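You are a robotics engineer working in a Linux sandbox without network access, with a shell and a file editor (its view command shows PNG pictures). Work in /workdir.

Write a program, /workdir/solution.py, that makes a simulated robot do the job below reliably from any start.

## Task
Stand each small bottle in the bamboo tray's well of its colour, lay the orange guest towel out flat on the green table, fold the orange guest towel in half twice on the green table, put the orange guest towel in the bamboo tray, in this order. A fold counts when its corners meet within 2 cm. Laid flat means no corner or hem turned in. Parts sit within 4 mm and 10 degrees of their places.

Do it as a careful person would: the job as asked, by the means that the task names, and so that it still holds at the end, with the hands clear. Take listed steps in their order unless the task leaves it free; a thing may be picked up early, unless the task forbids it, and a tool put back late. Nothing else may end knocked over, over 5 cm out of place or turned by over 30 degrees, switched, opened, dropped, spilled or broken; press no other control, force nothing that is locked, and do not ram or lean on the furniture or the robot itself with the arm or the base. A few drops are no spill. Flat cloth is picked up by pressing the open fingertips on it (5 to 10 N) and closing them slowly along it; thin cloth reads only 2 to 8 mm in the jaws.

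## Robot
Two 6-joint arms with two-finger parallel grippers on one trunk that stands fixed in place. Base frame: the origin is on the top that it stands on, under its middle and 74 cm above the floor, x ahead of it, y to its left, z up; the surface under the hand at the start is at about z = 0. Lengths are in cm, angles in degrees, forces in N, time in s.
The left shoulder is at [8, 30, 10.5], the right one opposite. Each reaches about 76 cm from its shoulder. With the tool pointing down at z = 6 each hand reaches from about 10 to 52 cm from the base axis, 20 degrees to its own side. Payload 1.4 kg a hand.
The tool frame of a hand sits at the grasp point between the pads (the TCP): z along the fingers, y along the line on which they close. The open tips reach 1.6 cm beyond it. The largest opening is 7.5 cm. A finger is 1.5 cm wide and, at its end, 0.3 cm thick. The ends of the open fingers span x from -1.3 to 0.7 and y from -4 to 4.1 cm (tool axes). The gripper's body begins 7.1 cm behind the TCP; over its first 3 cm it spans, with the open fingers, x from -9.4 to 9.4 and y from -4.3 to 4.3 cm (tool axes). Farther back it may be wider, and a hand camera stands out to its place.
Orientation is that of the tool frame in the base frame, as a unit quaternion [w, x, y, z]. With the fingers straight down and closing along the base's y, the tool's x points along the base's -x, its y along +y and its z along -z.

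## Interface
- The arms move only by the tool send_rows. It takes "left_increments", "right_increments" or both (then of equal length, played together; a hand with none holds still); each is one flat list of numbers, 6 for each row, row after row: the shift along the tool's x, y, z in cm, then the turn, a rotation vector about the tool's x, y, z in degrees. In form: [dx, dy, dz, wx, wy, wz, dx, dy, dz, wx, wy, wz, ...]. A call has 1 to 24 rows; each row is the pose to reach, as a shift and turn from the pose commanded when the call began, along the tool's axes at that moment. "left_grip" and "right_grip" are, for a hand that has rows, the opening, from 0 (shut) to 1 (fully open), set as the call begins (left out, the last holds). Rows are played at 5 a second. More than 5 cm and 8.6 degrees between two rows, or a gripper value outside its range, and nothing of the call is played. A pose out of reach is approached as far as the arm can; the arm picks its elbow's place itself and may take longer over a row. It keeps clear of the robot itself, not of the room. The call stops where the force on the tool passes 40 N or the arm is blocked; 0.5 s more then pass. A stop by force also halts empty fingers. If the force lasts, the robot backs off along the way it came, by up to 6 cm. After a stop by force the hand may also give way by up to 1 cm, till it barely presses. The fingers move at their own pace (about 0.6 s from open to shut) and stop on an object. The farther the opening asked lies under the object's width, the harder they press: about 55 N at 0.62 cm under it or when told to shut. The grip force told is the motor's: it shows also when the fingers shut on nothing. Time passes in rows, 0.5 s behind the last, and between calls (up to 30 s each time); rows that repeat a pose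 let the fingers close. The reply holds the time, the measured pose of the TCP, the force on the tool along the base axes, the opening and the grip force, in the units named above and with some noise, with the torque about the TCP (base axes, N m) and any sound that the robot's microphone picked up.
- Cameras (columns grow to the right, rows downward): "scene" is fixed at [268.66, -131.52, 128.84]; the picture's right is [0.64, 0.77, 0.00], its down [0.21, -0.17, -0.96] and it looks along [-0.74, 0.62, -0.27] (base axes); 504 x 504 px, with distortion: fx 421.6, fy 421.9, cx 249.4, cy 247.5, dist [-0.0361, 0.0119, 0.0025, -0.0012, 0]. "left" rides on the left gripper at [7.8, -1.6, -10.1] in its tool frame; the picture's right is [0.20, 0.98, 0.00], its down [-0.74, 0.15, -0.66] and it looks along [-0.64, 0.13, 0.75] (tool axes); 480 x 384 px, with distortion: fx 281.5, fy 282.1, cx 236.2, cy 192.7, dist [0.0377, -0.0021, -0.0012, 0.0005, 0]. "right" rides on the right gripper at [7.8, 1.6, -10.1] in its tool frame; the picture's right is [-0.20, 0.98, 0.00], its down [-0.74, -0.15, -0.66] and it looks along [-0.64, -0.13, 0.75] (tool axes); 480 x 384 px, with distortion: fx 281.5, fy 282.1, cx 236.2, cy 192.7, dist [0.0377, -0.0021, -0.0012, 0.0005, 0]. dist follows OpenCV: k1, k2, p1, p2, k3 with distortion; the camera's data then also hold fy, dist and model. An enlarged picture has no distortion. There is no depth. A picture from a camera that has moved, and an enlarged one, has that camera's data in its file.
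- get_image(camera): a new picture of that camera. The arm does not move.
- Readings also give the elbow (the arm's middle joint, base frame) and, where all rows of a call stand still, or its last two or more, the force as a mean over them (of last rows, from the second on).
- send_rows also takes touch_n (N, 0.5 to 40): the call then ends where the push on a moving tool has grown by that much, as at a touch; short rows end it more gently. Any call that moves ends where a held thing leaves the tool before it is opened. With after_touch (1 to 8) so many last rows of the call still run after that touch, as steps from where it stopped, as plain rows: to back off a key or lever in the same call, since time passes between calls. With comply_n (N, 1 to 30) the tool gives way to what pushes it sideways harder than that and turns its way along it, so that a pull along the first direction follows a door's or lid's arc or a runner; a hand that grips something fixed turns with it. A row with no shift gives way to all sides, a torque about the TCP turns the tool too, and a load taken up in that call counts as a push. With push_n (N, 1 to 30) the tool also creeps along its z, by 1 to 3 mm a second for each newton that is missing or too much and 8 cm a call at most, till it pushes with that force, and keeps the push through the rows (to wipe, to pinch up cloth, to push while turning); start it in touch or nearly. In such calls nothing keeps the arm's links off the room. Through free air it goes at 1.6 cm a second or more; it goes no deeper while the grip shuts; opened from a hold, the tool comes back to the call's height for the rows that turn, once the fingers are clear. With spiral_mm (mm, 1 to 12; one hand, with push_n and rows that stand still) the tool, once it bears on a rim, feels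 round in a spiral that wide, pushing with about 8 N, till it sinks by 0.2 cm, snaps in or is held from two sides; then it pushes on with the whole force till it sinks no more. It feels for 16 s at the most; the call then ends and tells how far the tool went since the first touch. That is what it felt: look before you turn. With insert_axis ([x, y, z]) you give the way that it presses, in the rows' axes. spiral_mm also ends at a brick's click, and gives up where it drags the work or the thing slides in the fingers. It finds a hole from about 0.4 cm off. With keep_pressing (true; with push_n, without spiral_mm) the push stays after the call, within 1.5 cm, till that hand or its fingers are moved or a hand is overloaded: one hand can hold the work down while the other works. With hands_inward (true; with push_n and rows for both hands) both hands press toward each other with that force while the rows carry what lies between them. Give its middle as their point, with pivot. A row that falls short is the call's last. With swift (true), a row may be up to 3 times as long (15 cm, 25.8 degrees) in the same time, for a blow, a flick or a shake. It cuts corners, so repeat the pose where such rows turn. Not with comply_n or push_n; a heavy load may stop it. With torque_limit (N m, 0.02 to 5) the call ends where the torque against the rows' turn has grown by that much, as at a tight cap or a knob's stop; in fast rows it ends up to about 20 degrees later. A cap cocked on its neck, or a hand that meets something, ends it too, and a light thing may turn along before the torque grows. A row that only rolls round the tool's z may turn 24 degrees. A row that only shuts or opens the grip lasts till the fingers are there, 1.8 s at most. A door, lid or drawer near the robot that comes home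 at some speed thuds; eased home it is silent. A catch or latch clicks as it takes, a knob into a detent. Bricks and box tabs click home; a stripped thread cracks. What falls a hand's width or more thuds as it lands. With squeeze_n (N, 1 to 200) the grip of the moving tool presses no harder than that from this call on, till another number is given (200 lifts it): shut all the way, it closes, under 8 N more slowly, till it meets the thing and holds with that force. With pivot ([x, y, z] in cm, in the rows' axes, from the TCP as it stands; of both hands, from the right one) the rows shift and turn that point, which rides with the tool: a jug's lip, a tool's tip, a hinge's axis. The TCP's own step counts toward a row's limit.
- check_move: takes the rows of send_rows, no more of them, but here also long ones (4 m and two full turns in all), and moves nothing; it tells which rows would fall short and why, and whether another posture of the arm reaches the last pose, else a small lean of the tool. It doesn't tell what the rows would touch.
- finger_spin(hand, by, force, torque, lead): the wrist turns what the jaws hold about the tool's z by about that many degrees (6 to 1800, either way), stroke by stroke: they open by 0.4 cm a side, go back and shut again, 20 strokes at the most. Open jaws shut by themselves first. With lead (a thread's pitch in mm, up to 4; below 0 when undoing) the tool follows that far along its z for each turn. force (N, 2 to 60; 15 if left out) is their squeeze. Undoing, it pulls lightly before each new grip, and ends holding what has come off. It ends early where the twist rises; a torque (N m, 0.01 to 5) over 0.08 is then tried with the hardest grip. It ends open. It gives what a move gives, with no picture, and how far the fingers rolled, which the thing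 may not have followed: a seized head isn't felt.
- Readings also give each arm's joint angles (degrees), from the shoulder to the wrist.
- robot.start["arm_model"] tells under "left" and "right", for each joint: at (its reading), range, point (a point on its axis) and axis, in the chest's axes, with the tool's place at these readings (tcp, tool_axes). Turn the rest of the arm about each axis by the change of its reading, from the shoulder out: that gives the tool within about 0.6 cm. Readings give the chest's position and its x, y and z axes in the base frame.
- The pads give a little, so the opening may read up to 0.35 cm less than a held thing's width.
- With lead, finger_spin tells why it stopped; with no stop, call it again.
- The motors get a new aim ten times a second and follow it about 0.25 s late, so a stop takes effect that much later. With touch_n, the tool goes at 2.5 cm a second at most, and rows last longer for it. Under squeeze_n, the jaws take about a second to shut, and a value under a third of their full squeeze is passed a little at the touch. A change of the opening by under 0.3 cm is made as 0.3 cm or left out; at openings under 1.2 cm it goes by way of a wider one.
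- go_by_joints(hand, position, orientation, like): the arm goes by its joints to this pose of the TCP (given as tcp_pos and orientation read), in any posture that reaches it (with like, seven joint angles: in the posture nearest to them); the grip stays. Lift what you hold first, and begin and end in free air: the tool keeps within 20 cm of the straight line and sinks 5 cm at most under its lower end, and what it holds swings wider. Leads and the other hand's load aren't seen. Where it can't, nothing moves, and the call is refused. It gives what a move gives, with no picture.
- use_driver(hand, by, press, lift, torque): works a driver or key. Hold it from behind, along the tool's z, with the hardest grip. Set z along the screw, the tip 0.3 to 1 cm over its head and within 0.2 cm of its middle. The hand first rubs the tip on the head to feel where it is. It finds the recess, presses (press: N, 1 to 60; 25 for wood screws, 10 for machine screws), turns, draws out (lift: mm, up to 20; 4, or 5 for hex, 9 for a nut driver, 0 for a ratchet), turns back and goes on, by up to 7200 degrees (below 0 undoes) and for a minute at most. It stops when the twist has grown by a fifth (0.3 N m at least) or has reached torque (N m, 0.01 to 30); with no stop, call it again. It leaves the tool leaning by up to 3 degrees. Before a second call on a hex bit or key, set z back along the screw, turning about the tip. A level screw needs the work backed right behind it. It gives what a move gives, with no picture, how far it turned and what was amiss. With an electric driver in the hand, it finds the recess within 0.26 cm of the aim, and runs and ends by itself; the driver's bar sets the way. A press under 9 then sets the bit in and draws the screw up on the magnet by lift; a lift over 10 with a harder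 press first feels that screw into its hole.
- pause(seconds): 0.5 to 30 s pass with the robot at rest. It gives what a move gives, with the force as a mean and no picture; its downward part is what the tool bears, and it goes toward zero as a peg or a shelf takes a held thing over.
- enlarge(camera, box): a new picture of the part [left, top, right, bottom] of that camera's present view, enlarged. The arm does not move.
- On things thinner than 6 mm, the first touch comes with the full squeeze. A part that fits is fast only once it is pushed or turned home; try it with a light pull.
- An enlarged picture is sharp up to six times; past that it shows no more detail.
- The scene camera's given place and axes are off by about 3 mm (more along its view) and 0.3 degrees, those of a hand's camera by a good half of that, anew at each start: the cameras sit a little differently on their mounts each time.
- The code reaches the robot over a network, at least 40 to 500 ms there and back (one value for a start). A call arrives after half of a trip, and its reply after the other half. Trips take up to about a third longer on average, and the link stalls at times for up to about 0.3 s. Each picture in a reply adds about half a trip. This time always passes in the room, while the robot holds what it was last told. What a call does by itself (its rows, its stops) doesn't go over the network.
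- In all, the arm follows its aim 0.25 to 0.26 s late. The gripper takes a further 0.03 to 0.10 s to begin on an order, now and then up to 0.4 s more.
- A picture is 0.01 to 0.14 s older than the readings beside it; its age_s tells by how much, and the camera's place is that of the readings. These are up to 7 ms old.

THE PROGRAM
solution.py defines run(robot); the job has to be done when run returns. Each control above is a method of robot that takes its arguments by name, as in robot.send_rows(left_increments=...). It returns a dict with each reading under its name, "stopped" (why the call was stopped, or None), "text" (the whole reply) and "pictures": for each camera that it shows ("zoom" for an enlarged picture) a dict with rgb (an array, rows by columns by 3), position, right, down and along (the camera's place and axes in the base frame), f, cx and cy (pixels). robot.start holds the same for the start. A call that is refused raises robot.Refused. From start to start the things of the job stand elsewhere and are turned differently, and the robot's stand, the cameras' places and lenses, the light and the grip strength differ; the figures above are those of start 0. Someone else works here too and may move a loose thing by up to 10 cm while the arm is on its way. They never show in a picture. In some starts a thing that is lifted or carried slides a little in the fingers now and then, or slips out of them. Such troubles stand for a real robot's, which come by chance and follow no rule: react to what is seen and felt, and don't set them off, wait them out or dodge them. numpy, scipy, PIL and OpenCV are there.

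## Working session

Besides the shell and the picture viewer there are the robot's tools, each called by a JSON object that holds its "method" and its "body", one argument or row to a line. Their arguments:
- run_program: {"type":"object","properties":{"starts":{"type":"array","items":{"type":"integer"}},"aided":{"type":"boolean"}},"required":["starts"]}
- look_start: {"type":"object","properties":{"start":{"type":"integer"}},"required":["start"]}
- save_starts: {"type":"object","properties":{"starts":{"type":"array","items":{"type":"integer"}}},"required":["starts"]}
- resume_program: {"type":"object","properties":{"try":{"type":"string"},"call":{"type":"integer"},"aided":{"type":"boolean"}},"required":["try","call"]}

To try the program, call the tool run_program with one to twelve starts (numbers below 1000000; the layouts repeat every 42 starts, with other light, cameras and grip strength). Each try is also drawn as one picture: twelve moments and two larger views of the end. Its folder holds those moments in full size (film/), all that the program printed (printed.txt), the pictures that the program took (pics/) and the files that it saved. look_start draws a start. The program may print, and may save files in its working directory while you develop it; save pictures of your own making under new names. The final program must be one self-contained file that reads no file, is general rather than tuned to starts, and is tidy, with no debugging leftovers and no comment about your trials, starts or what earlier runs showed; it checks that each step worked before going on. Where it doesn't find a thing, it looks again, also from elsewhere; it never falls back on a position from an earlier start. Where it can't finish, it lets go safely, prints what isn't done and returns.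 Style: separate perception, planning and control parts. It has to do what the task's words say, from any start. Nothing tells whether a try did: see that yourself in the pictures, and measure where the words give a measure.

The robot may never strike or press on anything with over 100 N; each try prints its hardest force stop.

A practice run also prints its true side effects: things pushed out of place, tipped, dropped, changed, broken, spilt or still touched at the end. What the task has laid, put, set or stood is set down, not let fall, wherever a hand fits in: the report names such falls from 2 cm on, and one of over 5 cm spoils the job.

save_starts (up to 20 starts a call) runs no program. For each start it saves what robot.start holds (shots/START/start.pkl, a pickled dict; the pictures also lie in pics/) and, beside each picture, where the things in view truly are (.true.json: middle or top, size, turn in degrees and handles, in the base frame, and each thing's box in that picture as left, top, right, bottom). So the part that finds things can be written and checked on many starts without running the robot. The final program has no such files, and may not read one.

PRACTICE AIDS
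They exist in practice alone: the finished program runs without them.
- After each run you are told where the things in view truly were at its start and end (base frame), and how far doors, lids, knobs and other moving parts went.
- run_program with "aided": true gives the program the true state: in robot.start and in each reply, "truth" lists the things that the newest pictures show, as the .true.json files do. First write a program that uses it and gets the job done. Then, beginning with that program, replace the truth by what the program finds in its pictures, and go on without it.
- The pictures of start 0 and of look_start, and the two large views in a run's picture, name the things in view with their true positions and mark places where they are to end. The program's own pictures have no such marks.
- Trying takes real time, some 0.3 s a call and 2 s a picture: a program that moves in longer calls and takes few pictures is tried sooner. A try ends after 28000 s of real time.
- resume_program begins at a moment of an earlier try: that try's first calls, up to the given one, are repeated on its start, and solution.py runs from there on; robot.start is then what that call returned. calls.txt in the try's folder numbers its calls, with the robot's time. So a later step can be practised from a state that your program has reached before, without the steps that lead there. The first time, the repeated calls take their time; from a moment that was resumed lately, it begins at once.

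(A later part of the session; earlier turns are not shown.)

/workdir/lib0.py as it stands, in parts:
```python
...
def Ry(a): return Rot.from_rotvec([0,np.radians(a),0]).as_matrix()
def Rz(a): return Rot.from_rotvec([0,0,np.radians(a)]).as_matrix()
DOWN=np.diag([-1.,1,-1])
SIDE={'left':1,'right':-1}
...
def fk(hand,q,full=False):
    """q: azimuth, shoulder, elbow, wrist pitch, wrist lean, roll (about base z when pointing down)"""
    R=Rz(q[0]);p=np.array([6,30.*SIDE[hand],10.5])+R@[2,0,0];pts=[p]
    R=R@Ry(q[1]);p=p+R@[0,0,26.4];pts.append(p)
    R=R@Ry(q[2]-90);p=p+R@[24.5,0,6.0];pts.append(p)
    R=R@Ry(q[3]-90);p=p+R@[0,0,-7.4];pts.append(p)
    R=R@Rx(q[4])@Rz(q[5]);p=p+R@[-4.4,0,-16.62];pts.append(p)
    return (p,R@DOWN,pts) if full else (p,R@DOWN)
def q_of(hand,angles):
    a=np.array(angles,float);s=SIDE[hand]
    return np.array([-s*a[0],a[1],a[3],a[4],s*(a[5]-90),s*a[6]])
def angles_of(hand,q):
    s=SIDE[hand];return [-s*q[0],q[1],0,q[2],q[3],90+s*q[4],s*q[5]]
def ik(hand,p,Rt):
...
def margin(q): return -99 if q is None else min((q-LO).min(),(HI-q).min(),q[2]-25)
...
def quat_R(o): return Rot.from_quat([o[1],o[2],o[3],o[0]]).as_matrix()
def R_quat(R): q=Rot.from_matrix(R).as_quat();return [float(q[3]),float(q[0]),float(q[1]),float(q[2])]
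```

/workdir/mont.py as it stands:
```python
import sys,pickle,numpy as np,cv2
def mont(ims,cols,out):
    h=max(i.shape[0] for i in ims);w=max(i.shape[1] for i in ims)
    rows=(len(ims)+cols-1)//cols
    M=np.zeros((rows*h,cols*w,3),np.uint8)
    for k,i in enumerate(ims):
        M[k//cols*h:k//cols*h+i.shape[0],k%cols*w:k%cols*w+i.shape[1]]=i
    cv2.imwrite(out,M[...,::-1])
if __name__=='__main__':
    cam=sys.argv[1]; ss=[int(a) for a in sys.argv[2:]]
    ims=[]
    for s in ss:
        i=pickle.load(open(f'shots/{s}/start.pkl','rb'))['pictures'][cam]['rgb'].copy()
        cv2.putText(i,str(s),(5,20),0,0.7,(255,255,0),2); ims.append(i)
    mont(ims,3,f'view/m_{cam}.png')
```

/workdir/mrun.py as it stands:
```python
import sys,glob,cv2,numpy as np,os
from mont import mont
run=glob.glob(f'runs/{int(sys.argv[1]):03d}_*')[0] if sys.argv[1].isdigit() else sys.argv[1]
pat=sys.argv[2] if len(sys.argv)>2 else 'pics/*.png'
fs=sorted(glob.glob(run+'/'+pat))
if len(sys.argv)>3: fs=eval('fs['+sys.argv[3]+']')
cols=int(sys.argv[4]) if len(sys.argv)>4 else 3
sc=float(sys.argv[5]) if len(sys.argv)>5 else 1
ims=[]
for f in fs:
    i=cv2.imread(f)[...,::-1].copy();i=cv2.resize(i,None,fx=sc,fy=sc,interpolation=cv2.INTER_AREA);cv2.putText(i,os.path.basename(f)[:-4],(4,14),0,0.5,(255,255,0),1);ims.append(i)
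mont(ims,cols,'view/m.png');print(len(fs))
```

View /workdir/view/m.png

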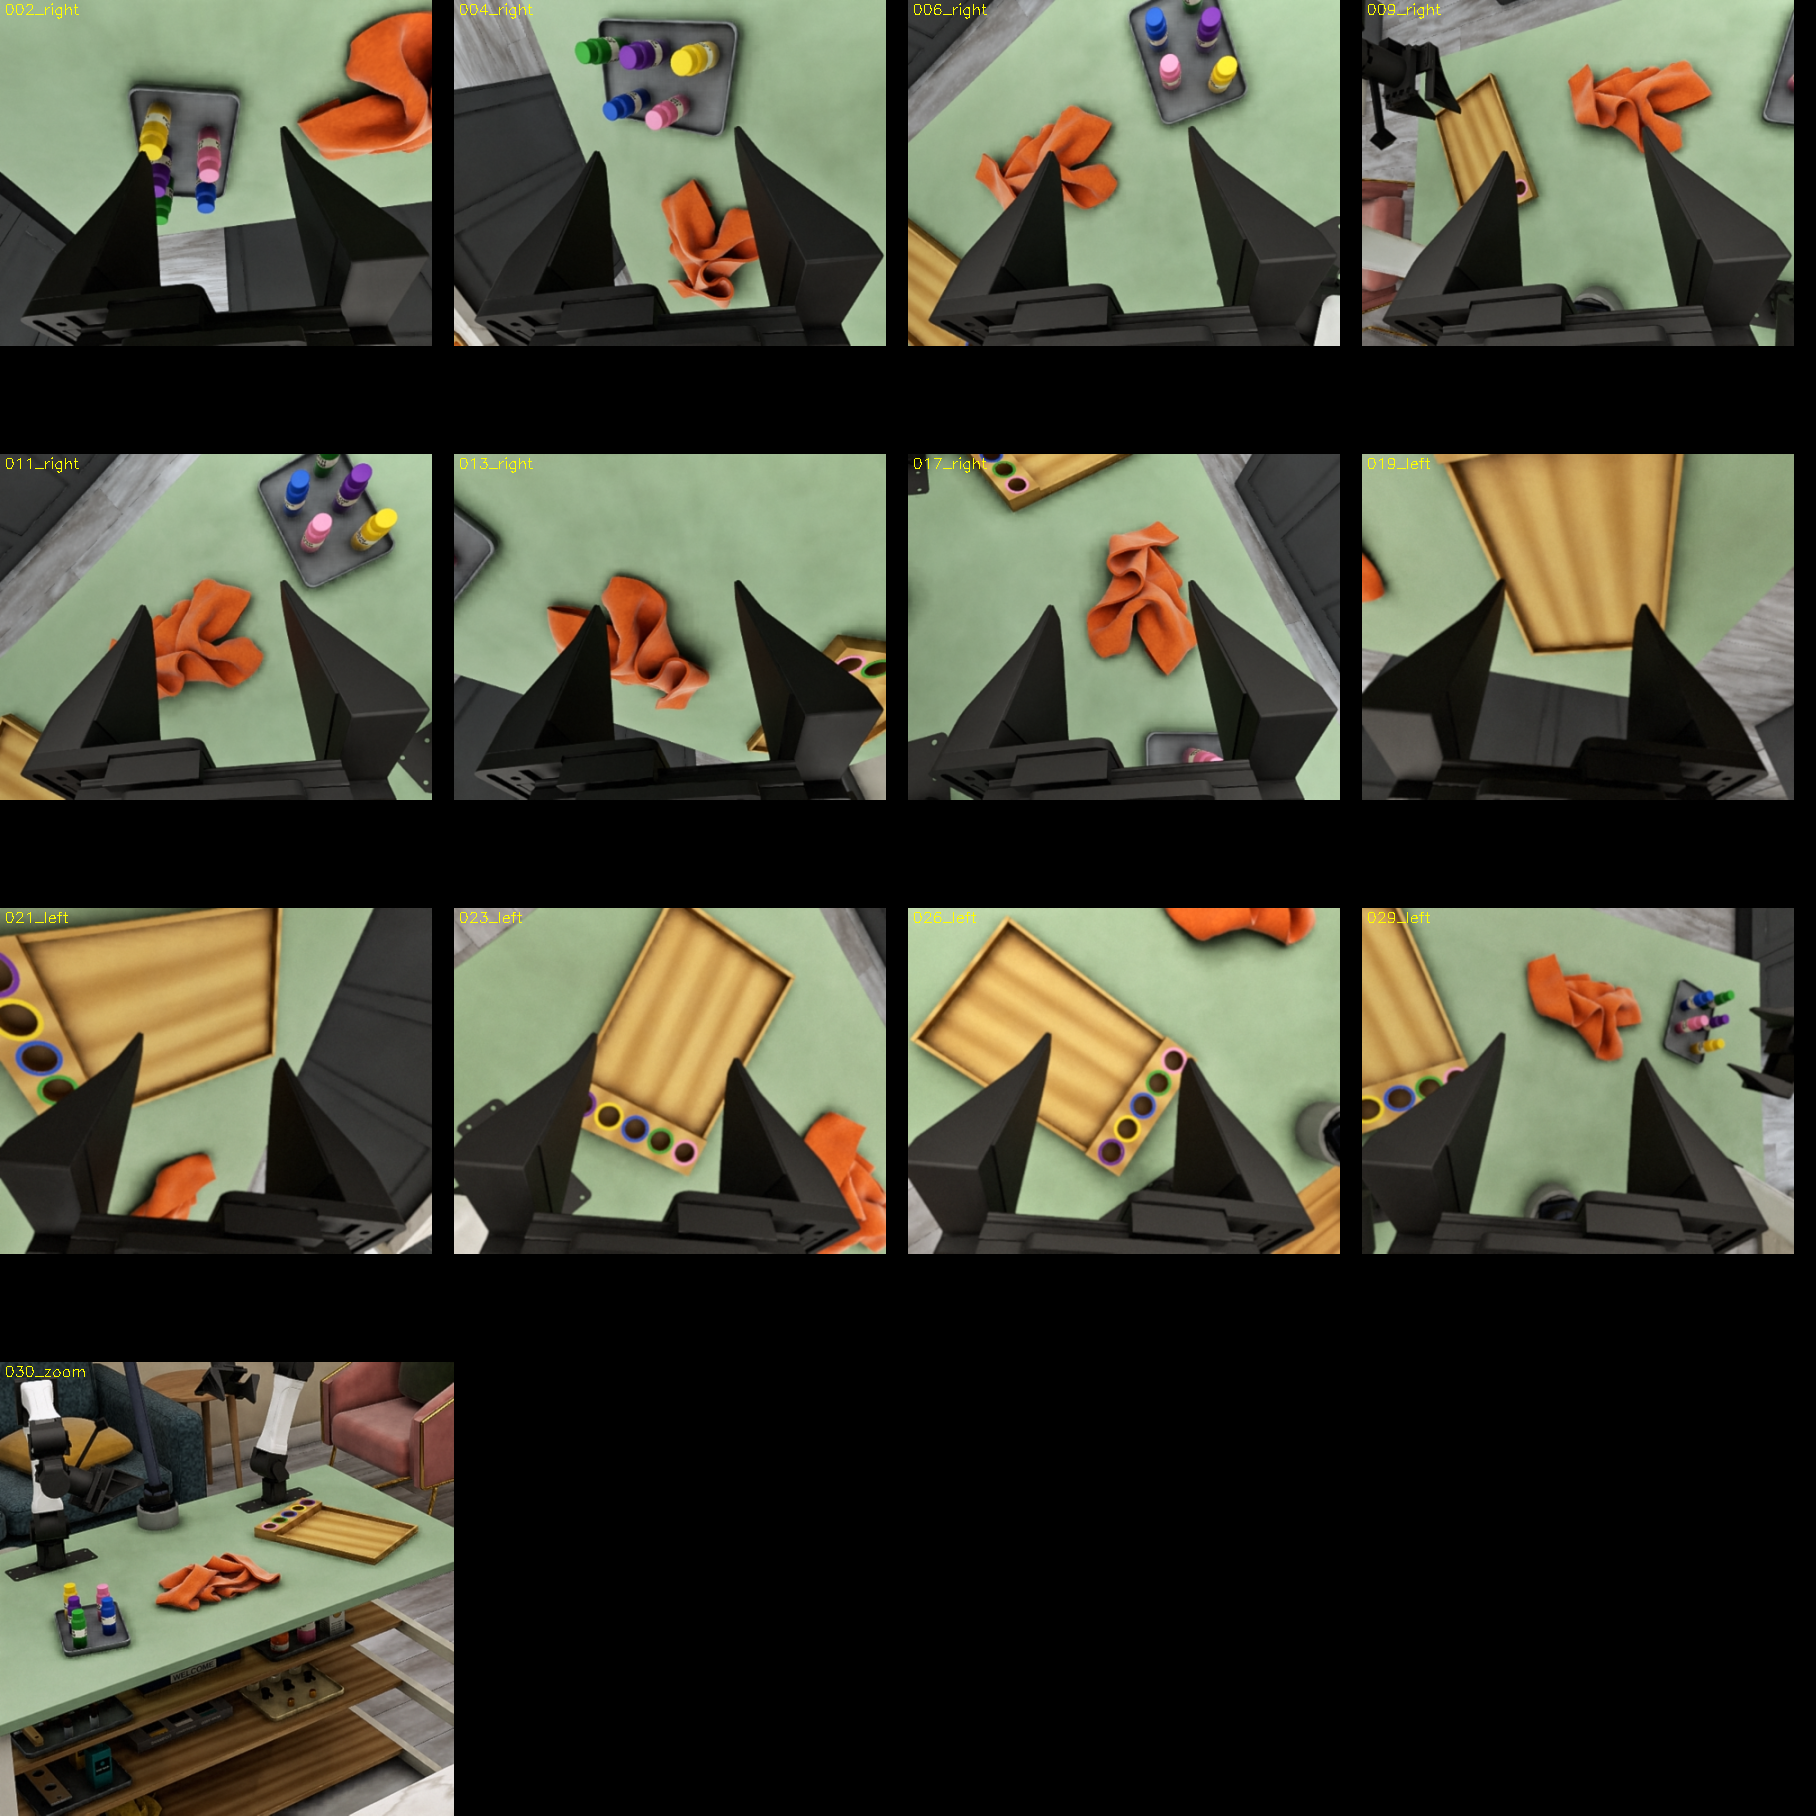

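View /workdir/runs/006_start0/film.png

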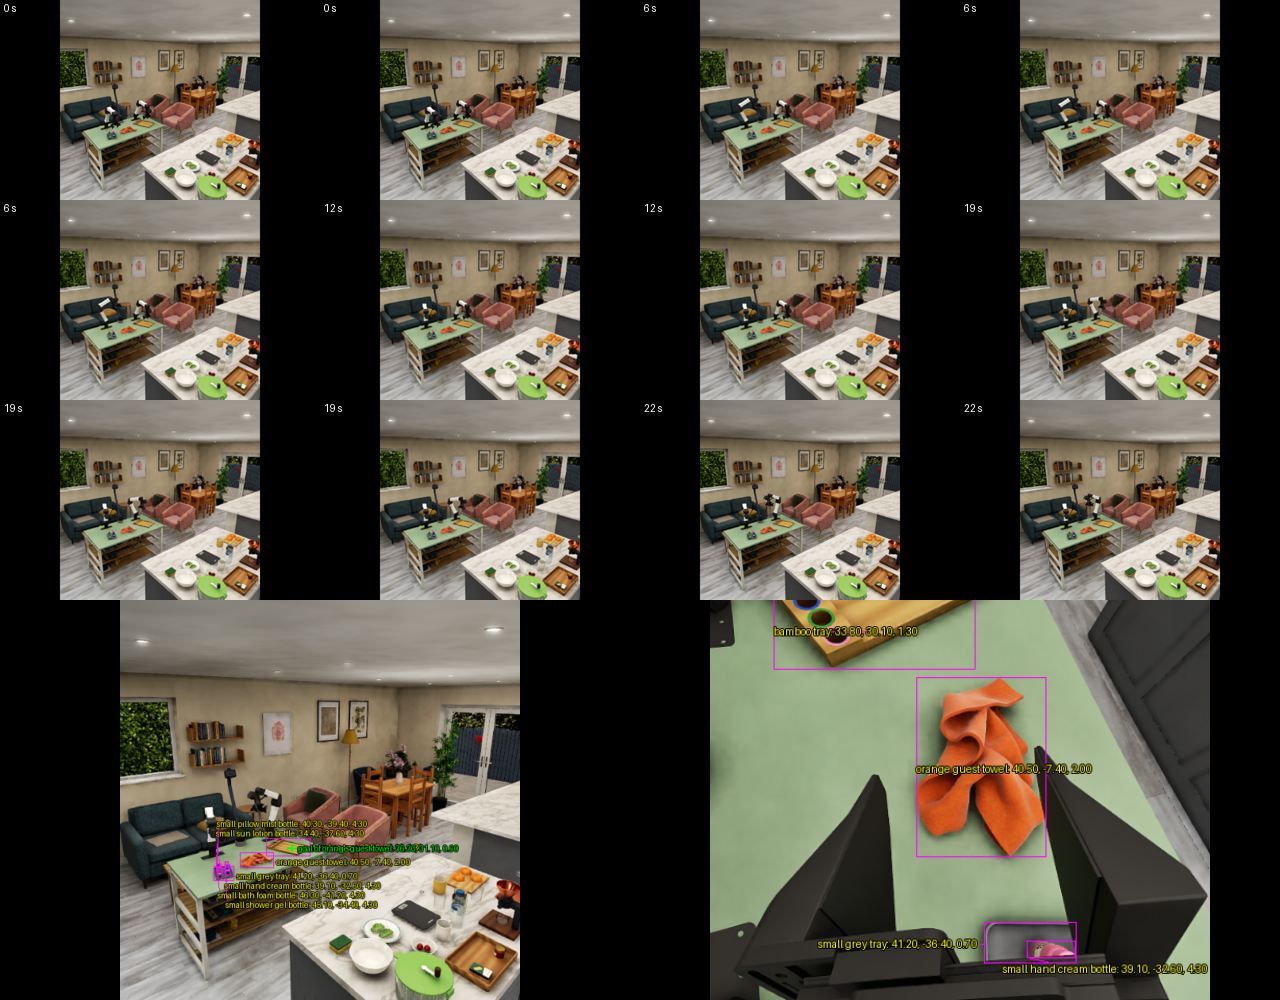

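```bash
cd /workdir; cat > dev.py <<'E'
"""development helpers"""
import time,pickle
from lib0 import *
from scipy.spatial.transform import Slerp
def rotvec(R): return np.degrees(Rot.from_matrix(R).as_rotvec())
def tool(yaw,lean_dir=0,lean=0):
    """fingers down, camera looking toward yaw; then fingers leaning toward lean_dir"""
    return Rz(lean_dir)@Ry(-lean)@Rz(yaw-lean_dir)@DOWN
def azim(h,p): return np.degrees(np.arctan2(p[1]-30*SIDE[h],p[0]-6))
def best_tool(h,p,yaw,m=4):
    for lean in range(0,120,3):
        R=tool(yaw,azim(h,p),lean)
        if margin(ik(h,p,R))>m: return R
    raise ValueError(f'unreachable {h} {p} {yaw}')
class Bot:
    def __init__(s,robot):
        s.r=robot;s.last=robot.start;s.log=[];s.t0=time.time();s.truth=robot.start.get('truth')
        s.cmd={h:s.pose(h) for h in SIDE};s.grip={h:min(1,s.last[h+'_width']/7.5) for h in SIDE}
    def pose(s,h): return np.array(s.last[h+'_tcp_pos']),quat_R(s.last[h+'_orientation'])
    def q(s,h): return q_of(h,s.last[h+'_joint angles'])
    def take(s,r):
        s.last=r
        if r.get('truth'): s.truth=r['truth']
        return r
    def say(s,h,tag=''):
        p,R=s.pose(h);l=s.last
        print(f"{tag} {h} t={l['clock']} real={time.time()-s.t0:.0f} p={p} e={p-s.cmd[h][0]} er={rotvec(R@s.cmd[h][1].T)} F={l[h+'_wrist_force']} w={l[h+'_width']} g={l[h+'_grip_force']} {l['stopped'] or ''}",flush=True)
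    def goto(s,h,p,R):
        q=ik(h,p,R)
        s.take(s.r.go_by_joints(hand=h,position=[float(v) for v in p],orientation=R_quat(R),like=[float(v) for v in angles_of(h,q)]));s.cmd[h]=(np.array(p,float),R)
    def goq(s,h,q): s.goto(h,*fk(h,q))
    def rows(s,paths,grip=None,**kw):
        n=max(len(v) for v in paths.values())
        for k in range(0,n,24):
            a={}
            for h,P in paths.items():
                P=(P+[P[-1]]*(n-len(P)))[k:k+24];p0,R0=s.cmd[h]
                a[h+'_increments']=[float(v) for p,R in P for v in np.r_[R0.T@(p-p0),rotvec(R0.T@R)]]
                if grip and h in grip: a[h+'_grip']=s.grip[h]=grip[h]
                s.cmd[h]=P[-1]
            r=s.take(s.r.send_rows(**a,**kw))
            if r['stopped'] or 'push_n' in kw:
                for h in paths: s.cmd[h]=s.pose(h)
                if r['stopped']:print('STOP',r['stopped']);break
        return r
    def line(s,targets,step=3.,turn=7.,hold=0,**kw):
        """targets: hand -> pose or list of poses"""
        T={h:(t if isinstance(t,list) else [t]) for h,t in targets.items()};paths={h:[] for h in T};cur={h:s.cmd[h] for h in T}
        for i in range(max(len(t) for t in T.values())):
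            tg={h:T[h][min(i,len(T[h])-1)] for h in T};tg={h:(np.array(p,float),cur[h][1] if R is None else R) for h,(p,R) in tg.items()}
            n=int(max(1,*[np.ceil(max(np.linalg.norm(tg[h][0]-cur[h][0])/step,np.linalg.norm(rotvec(cur[h][1].T@tg[h][1]))/turn)) for h in T]))
            for h in T:
                w=Rot.from_matrix(cur[h][1].T@tg[h][1]).as_rotvec()
                paths[h]+=[(cur[h][0]+(tg[h][0]-cur[h][0])*k/n,cur[h][1]@Rot.from_rotvec(w*k/n).as_matrix()) for k in range(1,n+1)]
            cur=tg
        for h in T: paths[h]+=[paths[h][-1]]*hold
        return s.rows(paths,**kw)
    def jaws(s,g,n=3,**kw): return s.rows({h:[s.cmd[h]]*n for h in g},grip=g,**kw)
    def pic(s,h):
        r=s.r.get_image(camera=h)
        if r.get('truth'): s.truth=r['truth']
        s.log.append((h,s.last,r));return r['pictures'][h]
    def zoom(s,c=(35,0,18),half=42):
        k=s.sc=getattr(s,'sc',None) or s.r.start['pictures'].get('scene') or s.r.get_image(camera='scene')['pictures']['scene']
        X=np.array([k['right'],k['down'],k['along']])@(np.array(c)-k['position']);u=X[:2]/X[2]*k['f']+[k['cx'],k['cy']];r=half/X[2]*k['f']
        r=s.r.enlarge(camera='scene',box=[int(v) for v in np.clip([u[0]-r,u[1]-r,u[0]+r,u[1]+r],0,503)])
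        if r.get('truth'): s.truth=r['truth']
        return r['pictures']['zoom']
    def towel(s,tag=''):
        t=s.truth['things'] if isinstance(s.truth,dict) else s.truth
        for o in t or []:
            if 'towel' in o['name']:
                print(tag,'TOWEL',{k:v for k,v in o.items() if k not in('name','box','corners')},flush=True);return o
    def save(s): pickle.dump(s.log,open('log.pkl','wb'))
E
cat > solution.py <<'E'
import sys
sys.path.insert(0,'/workdir')
from dev import *
def run(robot):
    b=Bot(robot);t=b.towel();c=np.array(t['own_corners'][2])
    b.goq('right',[-17,-16,116,75,62,-76]);b.pic('right')
    for box in ([200,40,400,200],[200,120,400,280]): robot.enlarge(camera='right',box=box)
    h='left';p=c+[-1.5,0,0];R=best_tool(h,p,azim(h,p));print(R,ik(h,p,R))
    b.goto(h,p-10*R[:,2],R);b.say(h);b.pic(h)
    b.line({h:(p-4*R[:,2],R)},grip={h:.7});b.say(h);b.pic(h)
    b.line({h:(p*[1,1,0]+[0,0,0],R)},step=.6,touch_n=6);b.say(h);b.pic(h)
    b.jaws({h:0},5);b.say(h);b.pic(h);b.zoom()
    for P in([42,5,15],[35,5,30],[30,0,45],[28,0,60]):
        b.line({h:(P,best_tool(h,np.array(P),azim(h,P)))});b.say(h);b.zoom();b.towel()
    b.pic('right')
    b.save()
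E
```

```text
(no output)
```

{"method": "run_program", "body": {
  "starts": [1],
  "aided": true
}}

```text
start 1: the program crashed; ended at 2 s after 4 calls; force stops 0; side effects: none; picture: runs/007_start1/film.png
truly, at the start (base frame, cm): bamboo tray middle [37.5, 28.3, 1.3], turned 102.0 degrees; small hand cream bottle middle [42.3, -31.2, 4.3], turned 75.0 degrees; small bath foam bottle middle [49.6, -39.6, 4.3], turned 75.0 degrees; small shower gel bottle middle [48.3, -32.8, 4.3], turned 75.0 degrees; small sun lotion bottle middle [37.7, -36.3, 4.3], turned 75.0 degrees; small pillow mist bottle middle [43.7, -38.0, 4.3], turned 75.0 degrees; orange guest towel middle [40.5, -7.4, 2.0], its own corners [[37.7, -16.3, 0.3], [45.3, -4.3, 0.3], [49.2, 0.9, 2.8], [32.4, -15.0, 0.3]], 27% lying open; green table top [28.0, -5.0, 0.0], turned 90.0 degrees; bamboo tray top [40.2, 28.8, 0.6], turned 102.0 degrees; small grey tray middle [44.5, -35.0, 0.7], turned 75.0 degrees
truly, at the end (base frame, cm): bamboo tray middle [37.5, 28.3, 1.3], turned 102.0 degrees; small hand cream bottle middle [42.3, -31.2, 4.3], turned 75.0 degrees; small bath foam bottle middle [49.6, -39.6, 4.3], turned 75.0 degrees; small shower gel bottle middle [48.3, -32.8, 4.3], turned 75.0 degrees; small sun lotion bottle middle [37.7, -36.3, 4.3], turned 75.0 degrees; small pillow mist bottle middle [43.7, -38.0, 4.3], turned 75.0 degrees; orange guest towel middle [40.5, -7.4, 2.0], its own corners [[37.7, -16.3, 0.3], [45.3, -4.3, 0.3], [49.2, 0.9, 2.8], [32.4, -15.0, 0.3]], 27% lying open; green table top [28.0, -5.0, 0.0], turned 90.0 degrees; bamboo tray top [40.2, 28.8, 0.6], turned 102.0 degrees; small grey tray middle [44.5, -35.0, 0.7], turned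 75.0 degrees
 TOWEL {'centre': [40.5, -7.4, 2.0], 'top_z': 6.8, 'own_corners': [[37.7, -16.3, 0.3], [45.3, -4.3, 0.3], [49.2, 0.9, 2.8], [32.4, -15.0, 0.3]], 'lies_open': 0.27}
[[-0.8   0.57  0.17]
 [ 0.56  0.82 -0.12]
 [-0.21  0.   -0.98]] [-34.91  61.98  31.94  74.08   0.    -0.  ]
Traceback (most recent call last):
  File "solution.py", line 9, in run
    b.goto(h,p-10*R[:,2],R);b.say(h);b.pic(h)
    ~~~~~~^^^^^^^^^^^^^^^^^
  File "/workdir/dev.py", line 30, in goto
    s.take(s.r.go_by_joints(hand=h,position=[float(v) for v in p],orientation=R_quat(R),like=[float(v) for v in angles_of(h,q)]));s.cmd[h]=(np.array(p,float),R)
                                                                                                                ~~~~~~~~~^^^^^
  File "/workdir/lib0.py", line 22, in angles_of
    s=SIDE[hand];return [-s*q[0],q[1],0,q[2],q[3],90+s*q[4],s*q[5]]
                            ~^^^
TypeError: 'NoneType' object is not subscriptable
```

```bash
cd /workdir; cat > t2.py <<'E'
from dev import *
for roll in (0,90):
    print('roll',roll,' min..max lean; cols r=',list(range(10,72,5)))
    for z in (1.5,6,12,18,25,32,40,50,60):
        row=[]
        for r in range(10,72,5):
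            p=np.array([6+r,30,z]);ok=[l for l in range(-45,130,3) if margin(ik('left',p,tool(roll,0,l)))>2]
            row.append(f'{ok[0]:4d}:{ok[-1]:<3d}' if ok else '   --   ')
        print(f'{z:4}',*row)
E
python3 t2.py
sed -i 's/R=best_tool(h,p,azim(h,p));print/R=tool(azim(h,p),azim(h,p),30);print/' solution.py
```

```text
roll 0  min..max lean; cols r= [10, 15, 20, 25, 30, 35, 40, 45, 50, 55, 60, 65, 70]
 1.5  -45:36   -45:48   -45:51   -36:57   -27:63   -18:78    -9:81    -3:84     9:87    21:93    33:96    45:105   57:117
   6  -45:42   -42:51   -33:66   -27:66   -18:72   -12:84    -6:87     3:90    15:93    24:96    36:102   48:108   60:120
  12  -12:48   -15:60   -15:72   -12:81    -6:84    -3:93     3:96    12:96    21:99    30:102   42:108   51:114   63:123
  18   21:48     9:69     3:81     3:96     6:96     9:105   15:105   21:105   30:105   39:108   48:114   60:120   72:129
  25   42:48    30:75    24:93    21:111   21:114   24:117   27:114   30:114   39:114   48:117   57:123   69:126   78:129
  32    --      45:75    39:111   36:129   36:129   36:126   39:123   45:123   54:126   60:126   69:129   78:129   90:129
  40    --      60:75    57:129   54:129   51:129   54:129   57:129   63:129   69:129   75:129   84:129   93:129  108:129
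  50    --       --      75:129   72:129   75:129   75:129   78:129   84:129   87:129   96:129  105:129  117:129    --   
  60    --       --      99:129   99:129   99:129   99:129  102:129  105:129  111:129  120:129    --       --       --   
roll 90  min..max lean; cols r= [10, 15, 20, 25, 30, 35, 40, 45, 50, 55, 60, 65, 70]
 1.5  -45:117  -45:99   -42:42   -36:48   -30:57   -21:69   -15:75    -9:78     0:84    12:87    24:96    36:105   48:117
   6  -39:117  -36:99   -30:54   -27:57   -21:63   -15:78    -9:81    -3:84     3:87    15:93    27:99    39:108   51:123
  12    3:117   -9:99   -12:69   -12:69    -9:75    -6:87     0:87     6:90    12:93    21:99    33:105   42:114   54:126
  18    --      15:60     6:78     3:84     3:87     6:96     9:99    12:99    18:102   27:105   39:111   48:120   60:129
  25    --      36:51    24:90    21:99    18:105   18:108   21:108   24:108   30:111   39:114   48:120   57:129   69:129
  32    --       --      39:117   33:120   33:123   30:120   33:117   36:120   42:120   51:123   60:129   69:129   81:129
  40    --       --      54:129   48:129   45:129   45:129   48:129   51:129   57:129   66:129   72:129   84:129  102:126
  50    --       --      72:129   66:129   66:129   66:129   69:129   72:129   78:129   84:129   96:129  111:129    --   
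  60    --       --      87:129   87:129   87:129   90:129   93:129   96:129  102:129  111:129    --       --       --   
```

{"method": "run_program", "body": {
  "starts": [1],
  "aided": true
}}

```text
start 1: the program ran to its end; ended at 18 s after 22 calls; force stops 0; side effects: guest towel is still touched; picture: runs/008_start1/film.png
truly, at the start (base frame, cm): bamboo tray middle [37.5, 28.3, 1.3], turned 102.0 degrees; small hand cream bottle middle [42.3, -31.2, 4.3], turned 75.0 degrees; small bath foam bottle middle [49.6, -39.6, 4.3], turned 75.0 degrees; small shower gel bottle middle [48.3, -32.8, 4.3], turned 75.0 degrees; small sun lotion bottle middle [37.7, -36.3, 4.3], turned 75.0 degrees; small pillow mist bottle middle [43.7, -38.0, 4.3], turned 75.0 degrees; orange guest towel middle [40.5, -7.4, 2.0], its own corners [[37.7, -16.3, 0.3], [45.3, -4.3, 0.3], [49.2, 0.9, 2.8], [32.4, -15.0, 0.3]], 27% lying open; green table top [28.0, -5.0, 0.0], turned 90.0 degrees; bamboo tray top [40.2, 28.8, 0.6], turned 102.0 degrees; small grey tray middle [44.5, -35.0, 0.7], turned 75.0 degrees
truly, at the end (base frame, cm): bamboo tray middle [37.5, 28.3, 1.3], turned 102.0 degrees; small hand cream bottle middle [42.3, -31.2, 4.3], turned 75.0 degrees; small bath foam bottle middle [49.6, -39.6, 4.3], turned 75.0 degrees; small shower gel bottle middle [48.3, -32.8, 4.3], turned 75.0 degrees; small sun lotion bottle middle [37.7, -36.3, 4.3], turned 75.0 degrees; small pillow mist bottle middle [43.7, -38.0, 4.3], turned 75.0 degrees; orange guest towel middle [28.3, -2.8, 36.7], its own corners [[30.7, -4.8, 11.4], [35.2, 4.4, 47.1], [30.0, -2.5, 61.7], [30.7, -6.6, 19.9]], 9% lying open; green table top [28.0, -5.0,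 0.0], turned 90.0 degrees; bamboo tray top [40.2, 28.8, 0.6], turned 102.0 degrees; small grey tray middle [44.5, -35.0, 0.7], turned 75.0 degrees
 TOWEL {'centre': [40.5, -7.4, 2.0], 'top_z': 6.8, 'own_corners': [[37.7, -16.3, 0.3], [45.3, -4.3, 0.3], [49.2, 0.9, 2.8], [32.4, -15.0, 0.3]], 'lies_open': 0.27}
[[-0.71  0.57  0.41]
 [ 0.5   0.82 -0.29]
 [-0.5   0.   -0.87]] [-34.91  37.49  79.21  33.3    0.     0.  ]
 left t=3.0 real=5 p=[43.62  3.82 11.37] e=[ 0.02  0.06 -0.09] er=[-0.21 -0.08  0.03] F=[0.1, 0.4, -0.1] w=7.5 g=0.0 
 left t=4.4 real=8 p=[45.95  2.1   6.38] e=[-0.11  0.06  0.12] er=[-0.13  0.16  0.05] F=[-2.9, 0.8, -0.8] w=5.3 g=0.0 
STOP stopped in row 9 (left hand): the force on the tool changed by as much as was asked; the commanded pose now lies on the row's line, as far along as the tool got
 left t=7.2 real=15 p=[47.27  1.04  2.66] e=[0. 0. 0.] er=[0. 0. 0.] F=[1.9, -0.8, 2.4] w=5.19 g=0.0 stopped in row 9 (left hand): the force on the tool changed by as much as was asked; the commanded pose now lies on the row's line, as far along as the tool got
 left t=9.9 real=26 p=[47.2   1.01  2.65] e=[-0.07 -0.03 -0.01] er=[ 0.12 -0.07 -0.11] F=[-0.9, -0.7, 1.9] w=0.62 g=30.4 
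 left t=12.2 real=33 p=[41.84  5.14 14.97] e=[-0.16  0.14 -0.03] er=[ 0.69  0.21 -0.13] F=[-2.4, 1.8, -1.8] w=0.53 g=51.8 
 TOWEL {'centre': [39.3, -2.8, 4.6], 'top_z': 15.1, 'own_corners': [[38.5, -15.7, 0.3], [37.9, 8.4, 0.5], [44.6, 4.0, 13.0], [32.5, -14.2, 0.3]], 'lies_open': 0.26}
 left t=14.1 real=38 p=[34.96  4.94 30.04] e=[-0.04 -0.06  0.04] er=[1.06 0.9  0.4 ] F=[-1.2, 1.4, -2.6] w=0.53 g=52.0 
 TOWEL {'centre': [34.1, 0.1, 11.7], 'top_z': 29.9, 'own_corners': [[41.8, -14.0, 0.3], [37.6, 10.5, 15.0], [37.9, 3.2, 29.1], [30.3, -14.4, 0.3]], 'lies_open': 0.27}
 left t=16.0 real=43 p=[30.07 -0.24 44.92] e=[ 0.07 -0.24 -0.08] er=[1.3  0.78 0.65] F=[0.3, 0.8, -1.8] w=0.53 g=52.1 
 TOWEL {'centre': [27.9, 0.0, 22.6], 'top_z': 45.5, 'own_corners': [[29.1, -4.2, 0.3], [38.4, -1.2, 30.8], [32.5, -2.7, 45.5], [27.3, -2.9, 5.8]], 'lies_open': 0.1}
 left t=18.0 real=48 p=[28.48 -0.62 59.51] e=[ 0.48 -0.62 -0.49] er=[1.76 1.14 0.7 ] F=[-0.5, 0.0, -2.0] w=0.53 g=51.9 
 TOWEL {'centre': [28.4, -3.2, 36.7], 'top_z': 61.7, 'own_corners': [[31.2, -5.2, 11.5], [36.1, 3.9, 47.2], [30.0, -2.5, 61.7], [31.1, -6.9, 20.0]], 'lies_open': 0.1}
```

```bash
cd /workdir; python3 mrun.py 8 'pics/*.png' '4:' 4 0.8
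```

```text
12
```

View /workdir/view/m.png

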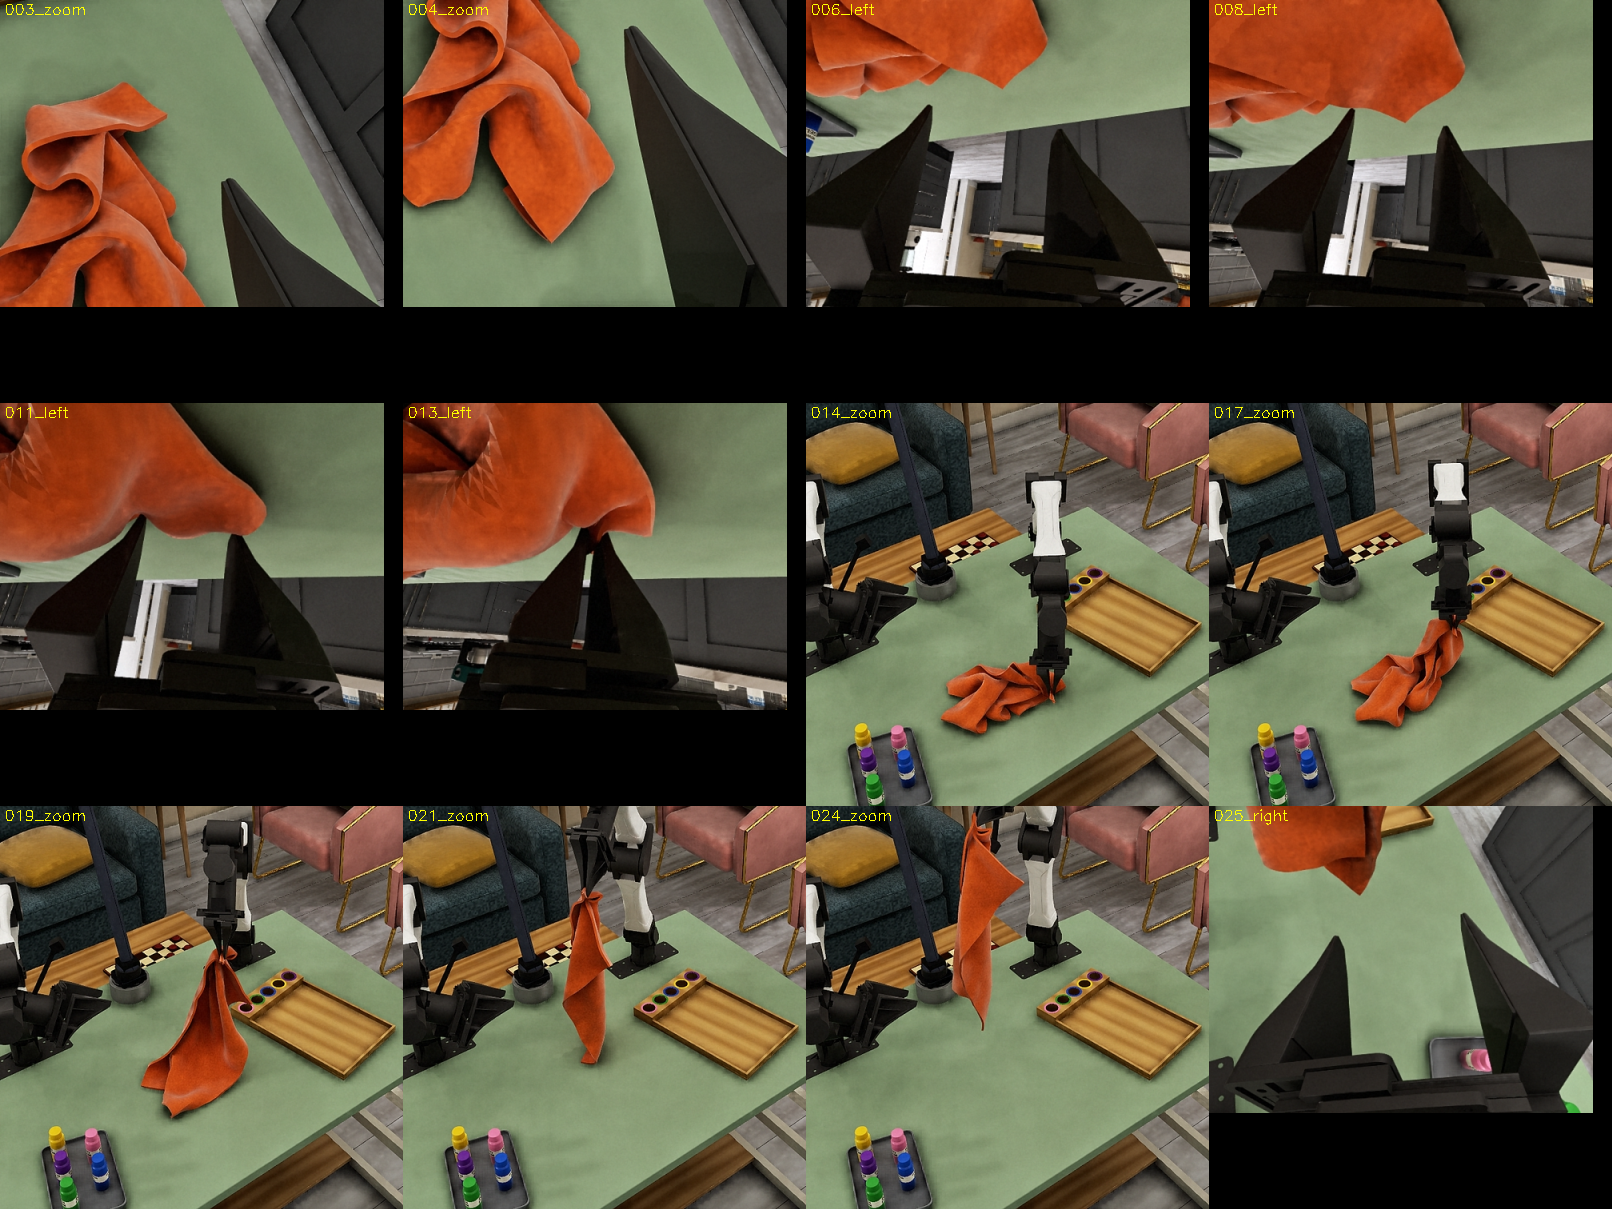

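```bash
cd /workdir; cat runs/008_start1/calls.txt | tail -12; cat >> dev.py <<'E'

def pinch(b,h,p,R,opening=.5,push=7,look=True):
    p=np.array([p[0],p[1],1.6*-R[2,2]+.3])
    b.line({h:(p+[0,0,4],R)},grip={h:opening});b.say(h,'above')
    if look:b.pic(h)
    b.line({h:(p+[0,0,-1.2],R)},step=.5,touch_n=4);b.say(h,'touch')
    b.rows({h:[b.cmd[h]]*3},push_n=push);b.say(h,'push')
    if look:b.pic(h)
    b.rows({h:[b.cmd[h]]*6},grip={h:0},push_n=push);b.say(h,'shut')
    if look:b.pic(h)
E
cat > solution.py <<'E'
import sys
sys.path.insert(0,'/workdir')
from dev import *
def run(robot):
    b=Bot(robot);h='left'
    def go(h,*Ps,yaw=None,**kw):
        b.line({h:[(P,best_tool(h,np.array(P),azim(h,P) if yaw is None else yaw)) for P in Ps]},**kw);b.say(h)
    go(h,[36,-14,54],[36,-14,48],[36,-8,40],[36,0,30],[36,10,22]);b.zoom();t=b.towel();b.pic('right')
    c=np.array(t['own_corners'][0]);d=np.array(t['centre'])-c;d[2]=0;d/=np.linalg.norm(d)
    h='right';yaw=np.degrees(np.arctan2(d[1],d[0]));p=c+2*d;R=best_tool(h,p+[0,0,6],yaw)
    b.goto(h,p+[0,0,10],R);b.pic(h)
    pinch(b,h,p,R);b.zoom()
    P={'left':np.array([36,19,32.]),'right':np.array([36,-29,32.])}
    b.line({h:(P[h],best_tool(h,P[h],0)) for h in P});b.say('left');b.say('right');b.zoom();b.towel()
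    for k in range(3):
        b.line({h:(b.cmd[h][0]+[0,SIDE[h],0],None) for h in P},hold=3);b.say('left');b.say('right');b.zoom();b.towel();print(b.last['left_mean force'],b.last['right_mean force'])
    b.pic('left');b.pic('right')
    b.save()
E
```

```text
11 9.9 s send_rows
12 10.0 s get_image
13 10.1 s enlarge
14 12.2 s send_rows
15 12.3 s enlarge
16 14.1 s send_rows
17 14.2 s enlarge
18 16.0 s send_rows
19 16.1 s enlarge
20 18.0 s send_rows
21 18.1 s enlarge
22 18.1 s get_image
```

{"method": "resume_program", "body": {
  "try": "runs/008_start1",
  "call": 20,
  "aided": true
}}

```text
start 1: the program ran to its end; ended at 42 s after 24 calls; force stops 0; side effects: guest towel is still touched; picture: runs/009_start1/film.png
truly, at the start (base frame, cm): bamboo tray middle [37.5, 28.3, 1.3], turned 102.0 degrees; small hand cream bottle middle [42.3, -31.2, 4.3], turned 75.0 degrees; small bath foam bottle middle [49.6, -39.6, 4.3], turned 75.0 degrees; small shower gel bottle middle [48.3, -32.8, 4.3], turned 75.0 degrees; small sun lotion bottle middle [37.7, -36.3, 4.3], turned 75.0 degrees; small pillow mist bottle middle [43.7, -38.0, 4.3], turned 75.0 degrees; orange guest towel middle [40.5, -7.4, 2.0], its own corners [[37.7, -16.3, 0.3], [45.3, -4.3, 0.3], [49.2, 0.9, 2.8], [32.4, -15.0, 0.3]], 27% lying open; green table top [28.0, -5.0, 0.0], turned 90.0 degrees; bamboo tray top [40.2, 28.8, 0.6], turned 102.0 degrees; small grey tray middle [44.5, -35.0, 0.7], turned 75.0 degrees
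truly, at the end (base frame, cm): bamboo tray middle [37.5, 28.3, 1.3], turned 102.0 degrees; small hand cream bottle middle [42.3, -31.2, 4.3], turned 75.0 degrees; small bath foam bottle middle [49.6, -39.6, 4.3], turned 75.0 degrees; small shower gel bottle middle [48.3, -32.8, 4.3], turned 75.0 degrees; small sun lotion bottle middle [37.7, -36.3, 4.3], turned 75.0 degrees; small pillow mist bottle middle [43.7, -38.0, 4.3], turned 75.0 degrees; orange guest towel middle [35.8, -3.9, 29.3], its own corners [[33.3, -30.2, 30.3], [37.3, 9.8, 19.8], [40.0, 18.9, 31.8], [34.1, -14.0, 18.2]], 23% lying open; green table top [28.0, -5.0, 0.0], turned 90.0 degrees; bamboo tray top [40.2, 28.8, 0.6], turned 102.0 degrees; small grey tray middle [44.5, -35.0, 0.7], turned 75.0 degrees
=[0.07 0.09 0.07] F=[1.3, 0.2, 0.7] w=3.81 g=0.0 
STOP stopped in row 11 (right hand): the force on the tool changed by as much as was asked; the commanded pose now lies on the row's line, as far along as the tool got
touch right t=29.2 real=29 p=[ 36.6  -13.55   1.91] e=[0. 0. 0.] er=[0. 0. 0.] F=[-0.9, 0.1, 1.0] w=3.81 g=0.1 stopped in row 11 (right hand): the force on the tool changed by as much as was asked; the commanded pose now lies on the row's line, as far along as the tool got
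push right t=30.4 real=33 p=[ 36.63 -13.61   1.73] e=[0. 0. 0.] er=[0. 0. 0.] F=[-2.0, 0.9, 7.6] w=3.78 g=0.0 
shut right t=32.7 real=40 p=[ 37.32 -13.47   1.71] e=[0. 0. 0.] er=[0. 0. 0.] F=[1.2, 1.6, 8.3] w=0.26 g=52.2 
 left t=36.7 real=54 p=[36.54 17.89 32.4 ] e=[ 0.54 -1.11  0.4 ] er=[-2.   -1.11 -2.41] F=[0.0, -2.6, -1.9] w=0.48 g=52.1 
 right t=36.7 real=54 p=[ 36.   -28.41  31.66] e=[ 0.    0.59 -0.34] er=[1.46 2.11 1.7 ] F=[1.1, 3.1, 1.2] w=0.24 g=52.0 
 TOWEL {'centre': [36.0, -3.7, 27.8], 'top_z': 33.0, 'own_corners': [[33.5, -28.6, 30.3], [36.8, 10.8, 17.5], [39.9, 17.5, 31.2], [33.2, -15.5, 15.5]], 'lies_open': 0.22}
 left t=38.2 real=60 p=[36.53 18.34 32.57] e=[ 0.53 -1.66  0.57] er=[-3.52 -0.85 -2.18] F=[1.3, -4.6, 1.3] w=0.51 g=51.8 
 right t=38.2 real=60 p=[ 35.97 -29.08  31.6 ] e=[-0.03  0.92 -0.4 ] er=[2.73 2.22 1.88] F=[0.5, 4.4, 0.8] w=0.24 g=52.4 
 TOWEL {'centre': [35.7, -3.8, 28.5], 'top_z': 32.9, 'own_corners': [[33.5, -29.2, 30.3], [36.5, 10.3, 18.4], [39.9, 17.9, 31.4], [31.2, -15.4, 16.9]], 'lies_open': 0.24}
[1.87, -4.94, 1.9] [-0.26, 4.71, -0.19]
 left t=39.7 real=65 p=[36.67 18.93 32.72] e=[ 0.67 -2.07  0.72] er=[-5.24 -0.9  -2.46] F=[1.5, -6.6, 1.5] w=0.53 g=52.2 
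 right t=39.7 real=65 p=[ 35.85 -29.61  31.65] e=[-0.15  1.39 -0.35] er=[3.97 2.58 2.52] F=[-1.7, 6.6, -2.5] w=0.24 g=52.2 
 TOWEL {'centre': [35.7, -3.8, 28.9], 'top_z': 32.9, 'own_corners': [[33.3, -29.7, 30.3], [36.5, 10.2, 19.2], [40.0, 18.4, 31.5], [33.4, -14.4, 17.5]], 'lies_open': 0.23}
[1.88, -6.96, 1.75] [-1.45, 6.69, -2.18]
 left t=41.2 real=71 p=[36.71 19.51 32.9 ] e=[ 0.71 -2.49  0.9 ] er=[-6.65 -1.19 -2.62] F=[-0.6, -8.5, -1.6] w=0.53 g=51.4 
 right t=41.2 real=71 p=[ 35.78 -30.08  31.57] e=[-0.22  1.92 -0.43] er=[5.1  2.65 3.13] F=[-0.7, 8.4, -1.1] w=0.24 g=52.0 
 TOWEL {'centre': [35.8, -3.9, 29.3], 'top_z': 33.1, 'own_corners': [[33.3, -30.2, 30.3], [37.0, 9.8, 19.8], [40.0, 18.9, 31.8], [34.2, -13.9, 18.2]], 'lies_open': 0.23}
[0.67, -8.57, 0.34] [-1.5, 8.33, -1.9]
```

```bash
cd /workdir; head -5 runs/009_start1/printed.txt; python3 mrun.py 9 'pics/*.png' '-13:' 5 0.7
```

```text
 left t=23.2 real=12 p=[36.31  9.18 22.5 ] e=[ 0.31 -0.82  0.5 ] er=[-1.04 -0.76 -1.56] F=[-0.3, -1.5, 1.3] w=0.51 g=52.5 
 TOWEL {'centre': [32.8, 2.3, 7.2], 'top_z': 22.5, 'own_corners': [[37.1, -15.5, 0.3], [37.7, 13.9, 7.3], [39.0, 7.7, 20.7], [28.7, -11.7, 0.3]], 'lies_open': 0.25}
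above right t=26.3 real=23 p=[ 36.59 -13.52   6.08] e=[-0.04  0.04  0.18] er=[0.07 0.09 0.07] F=[1.3, 0.2, 0.7] w=3.81 g=0.0 
STOP stopped in row 11 (right hand): the force on the tool changed by as much as was asked; the commanded pose now lies on the row's line, as far along as the tool got
touch right t=29.2 real=29 p=[ 36.6  -13.55   1.91] e=[0. 0. 0.] er=[0. 0. 0.] F=[-0.9, 0.1, 1.0] w=3.81 g=0.1 stopped in row 11 (right hand): the force on the tool changed by as much as was asked; the commanded pose now lies on the row's line, as far along as the tool got
13
```

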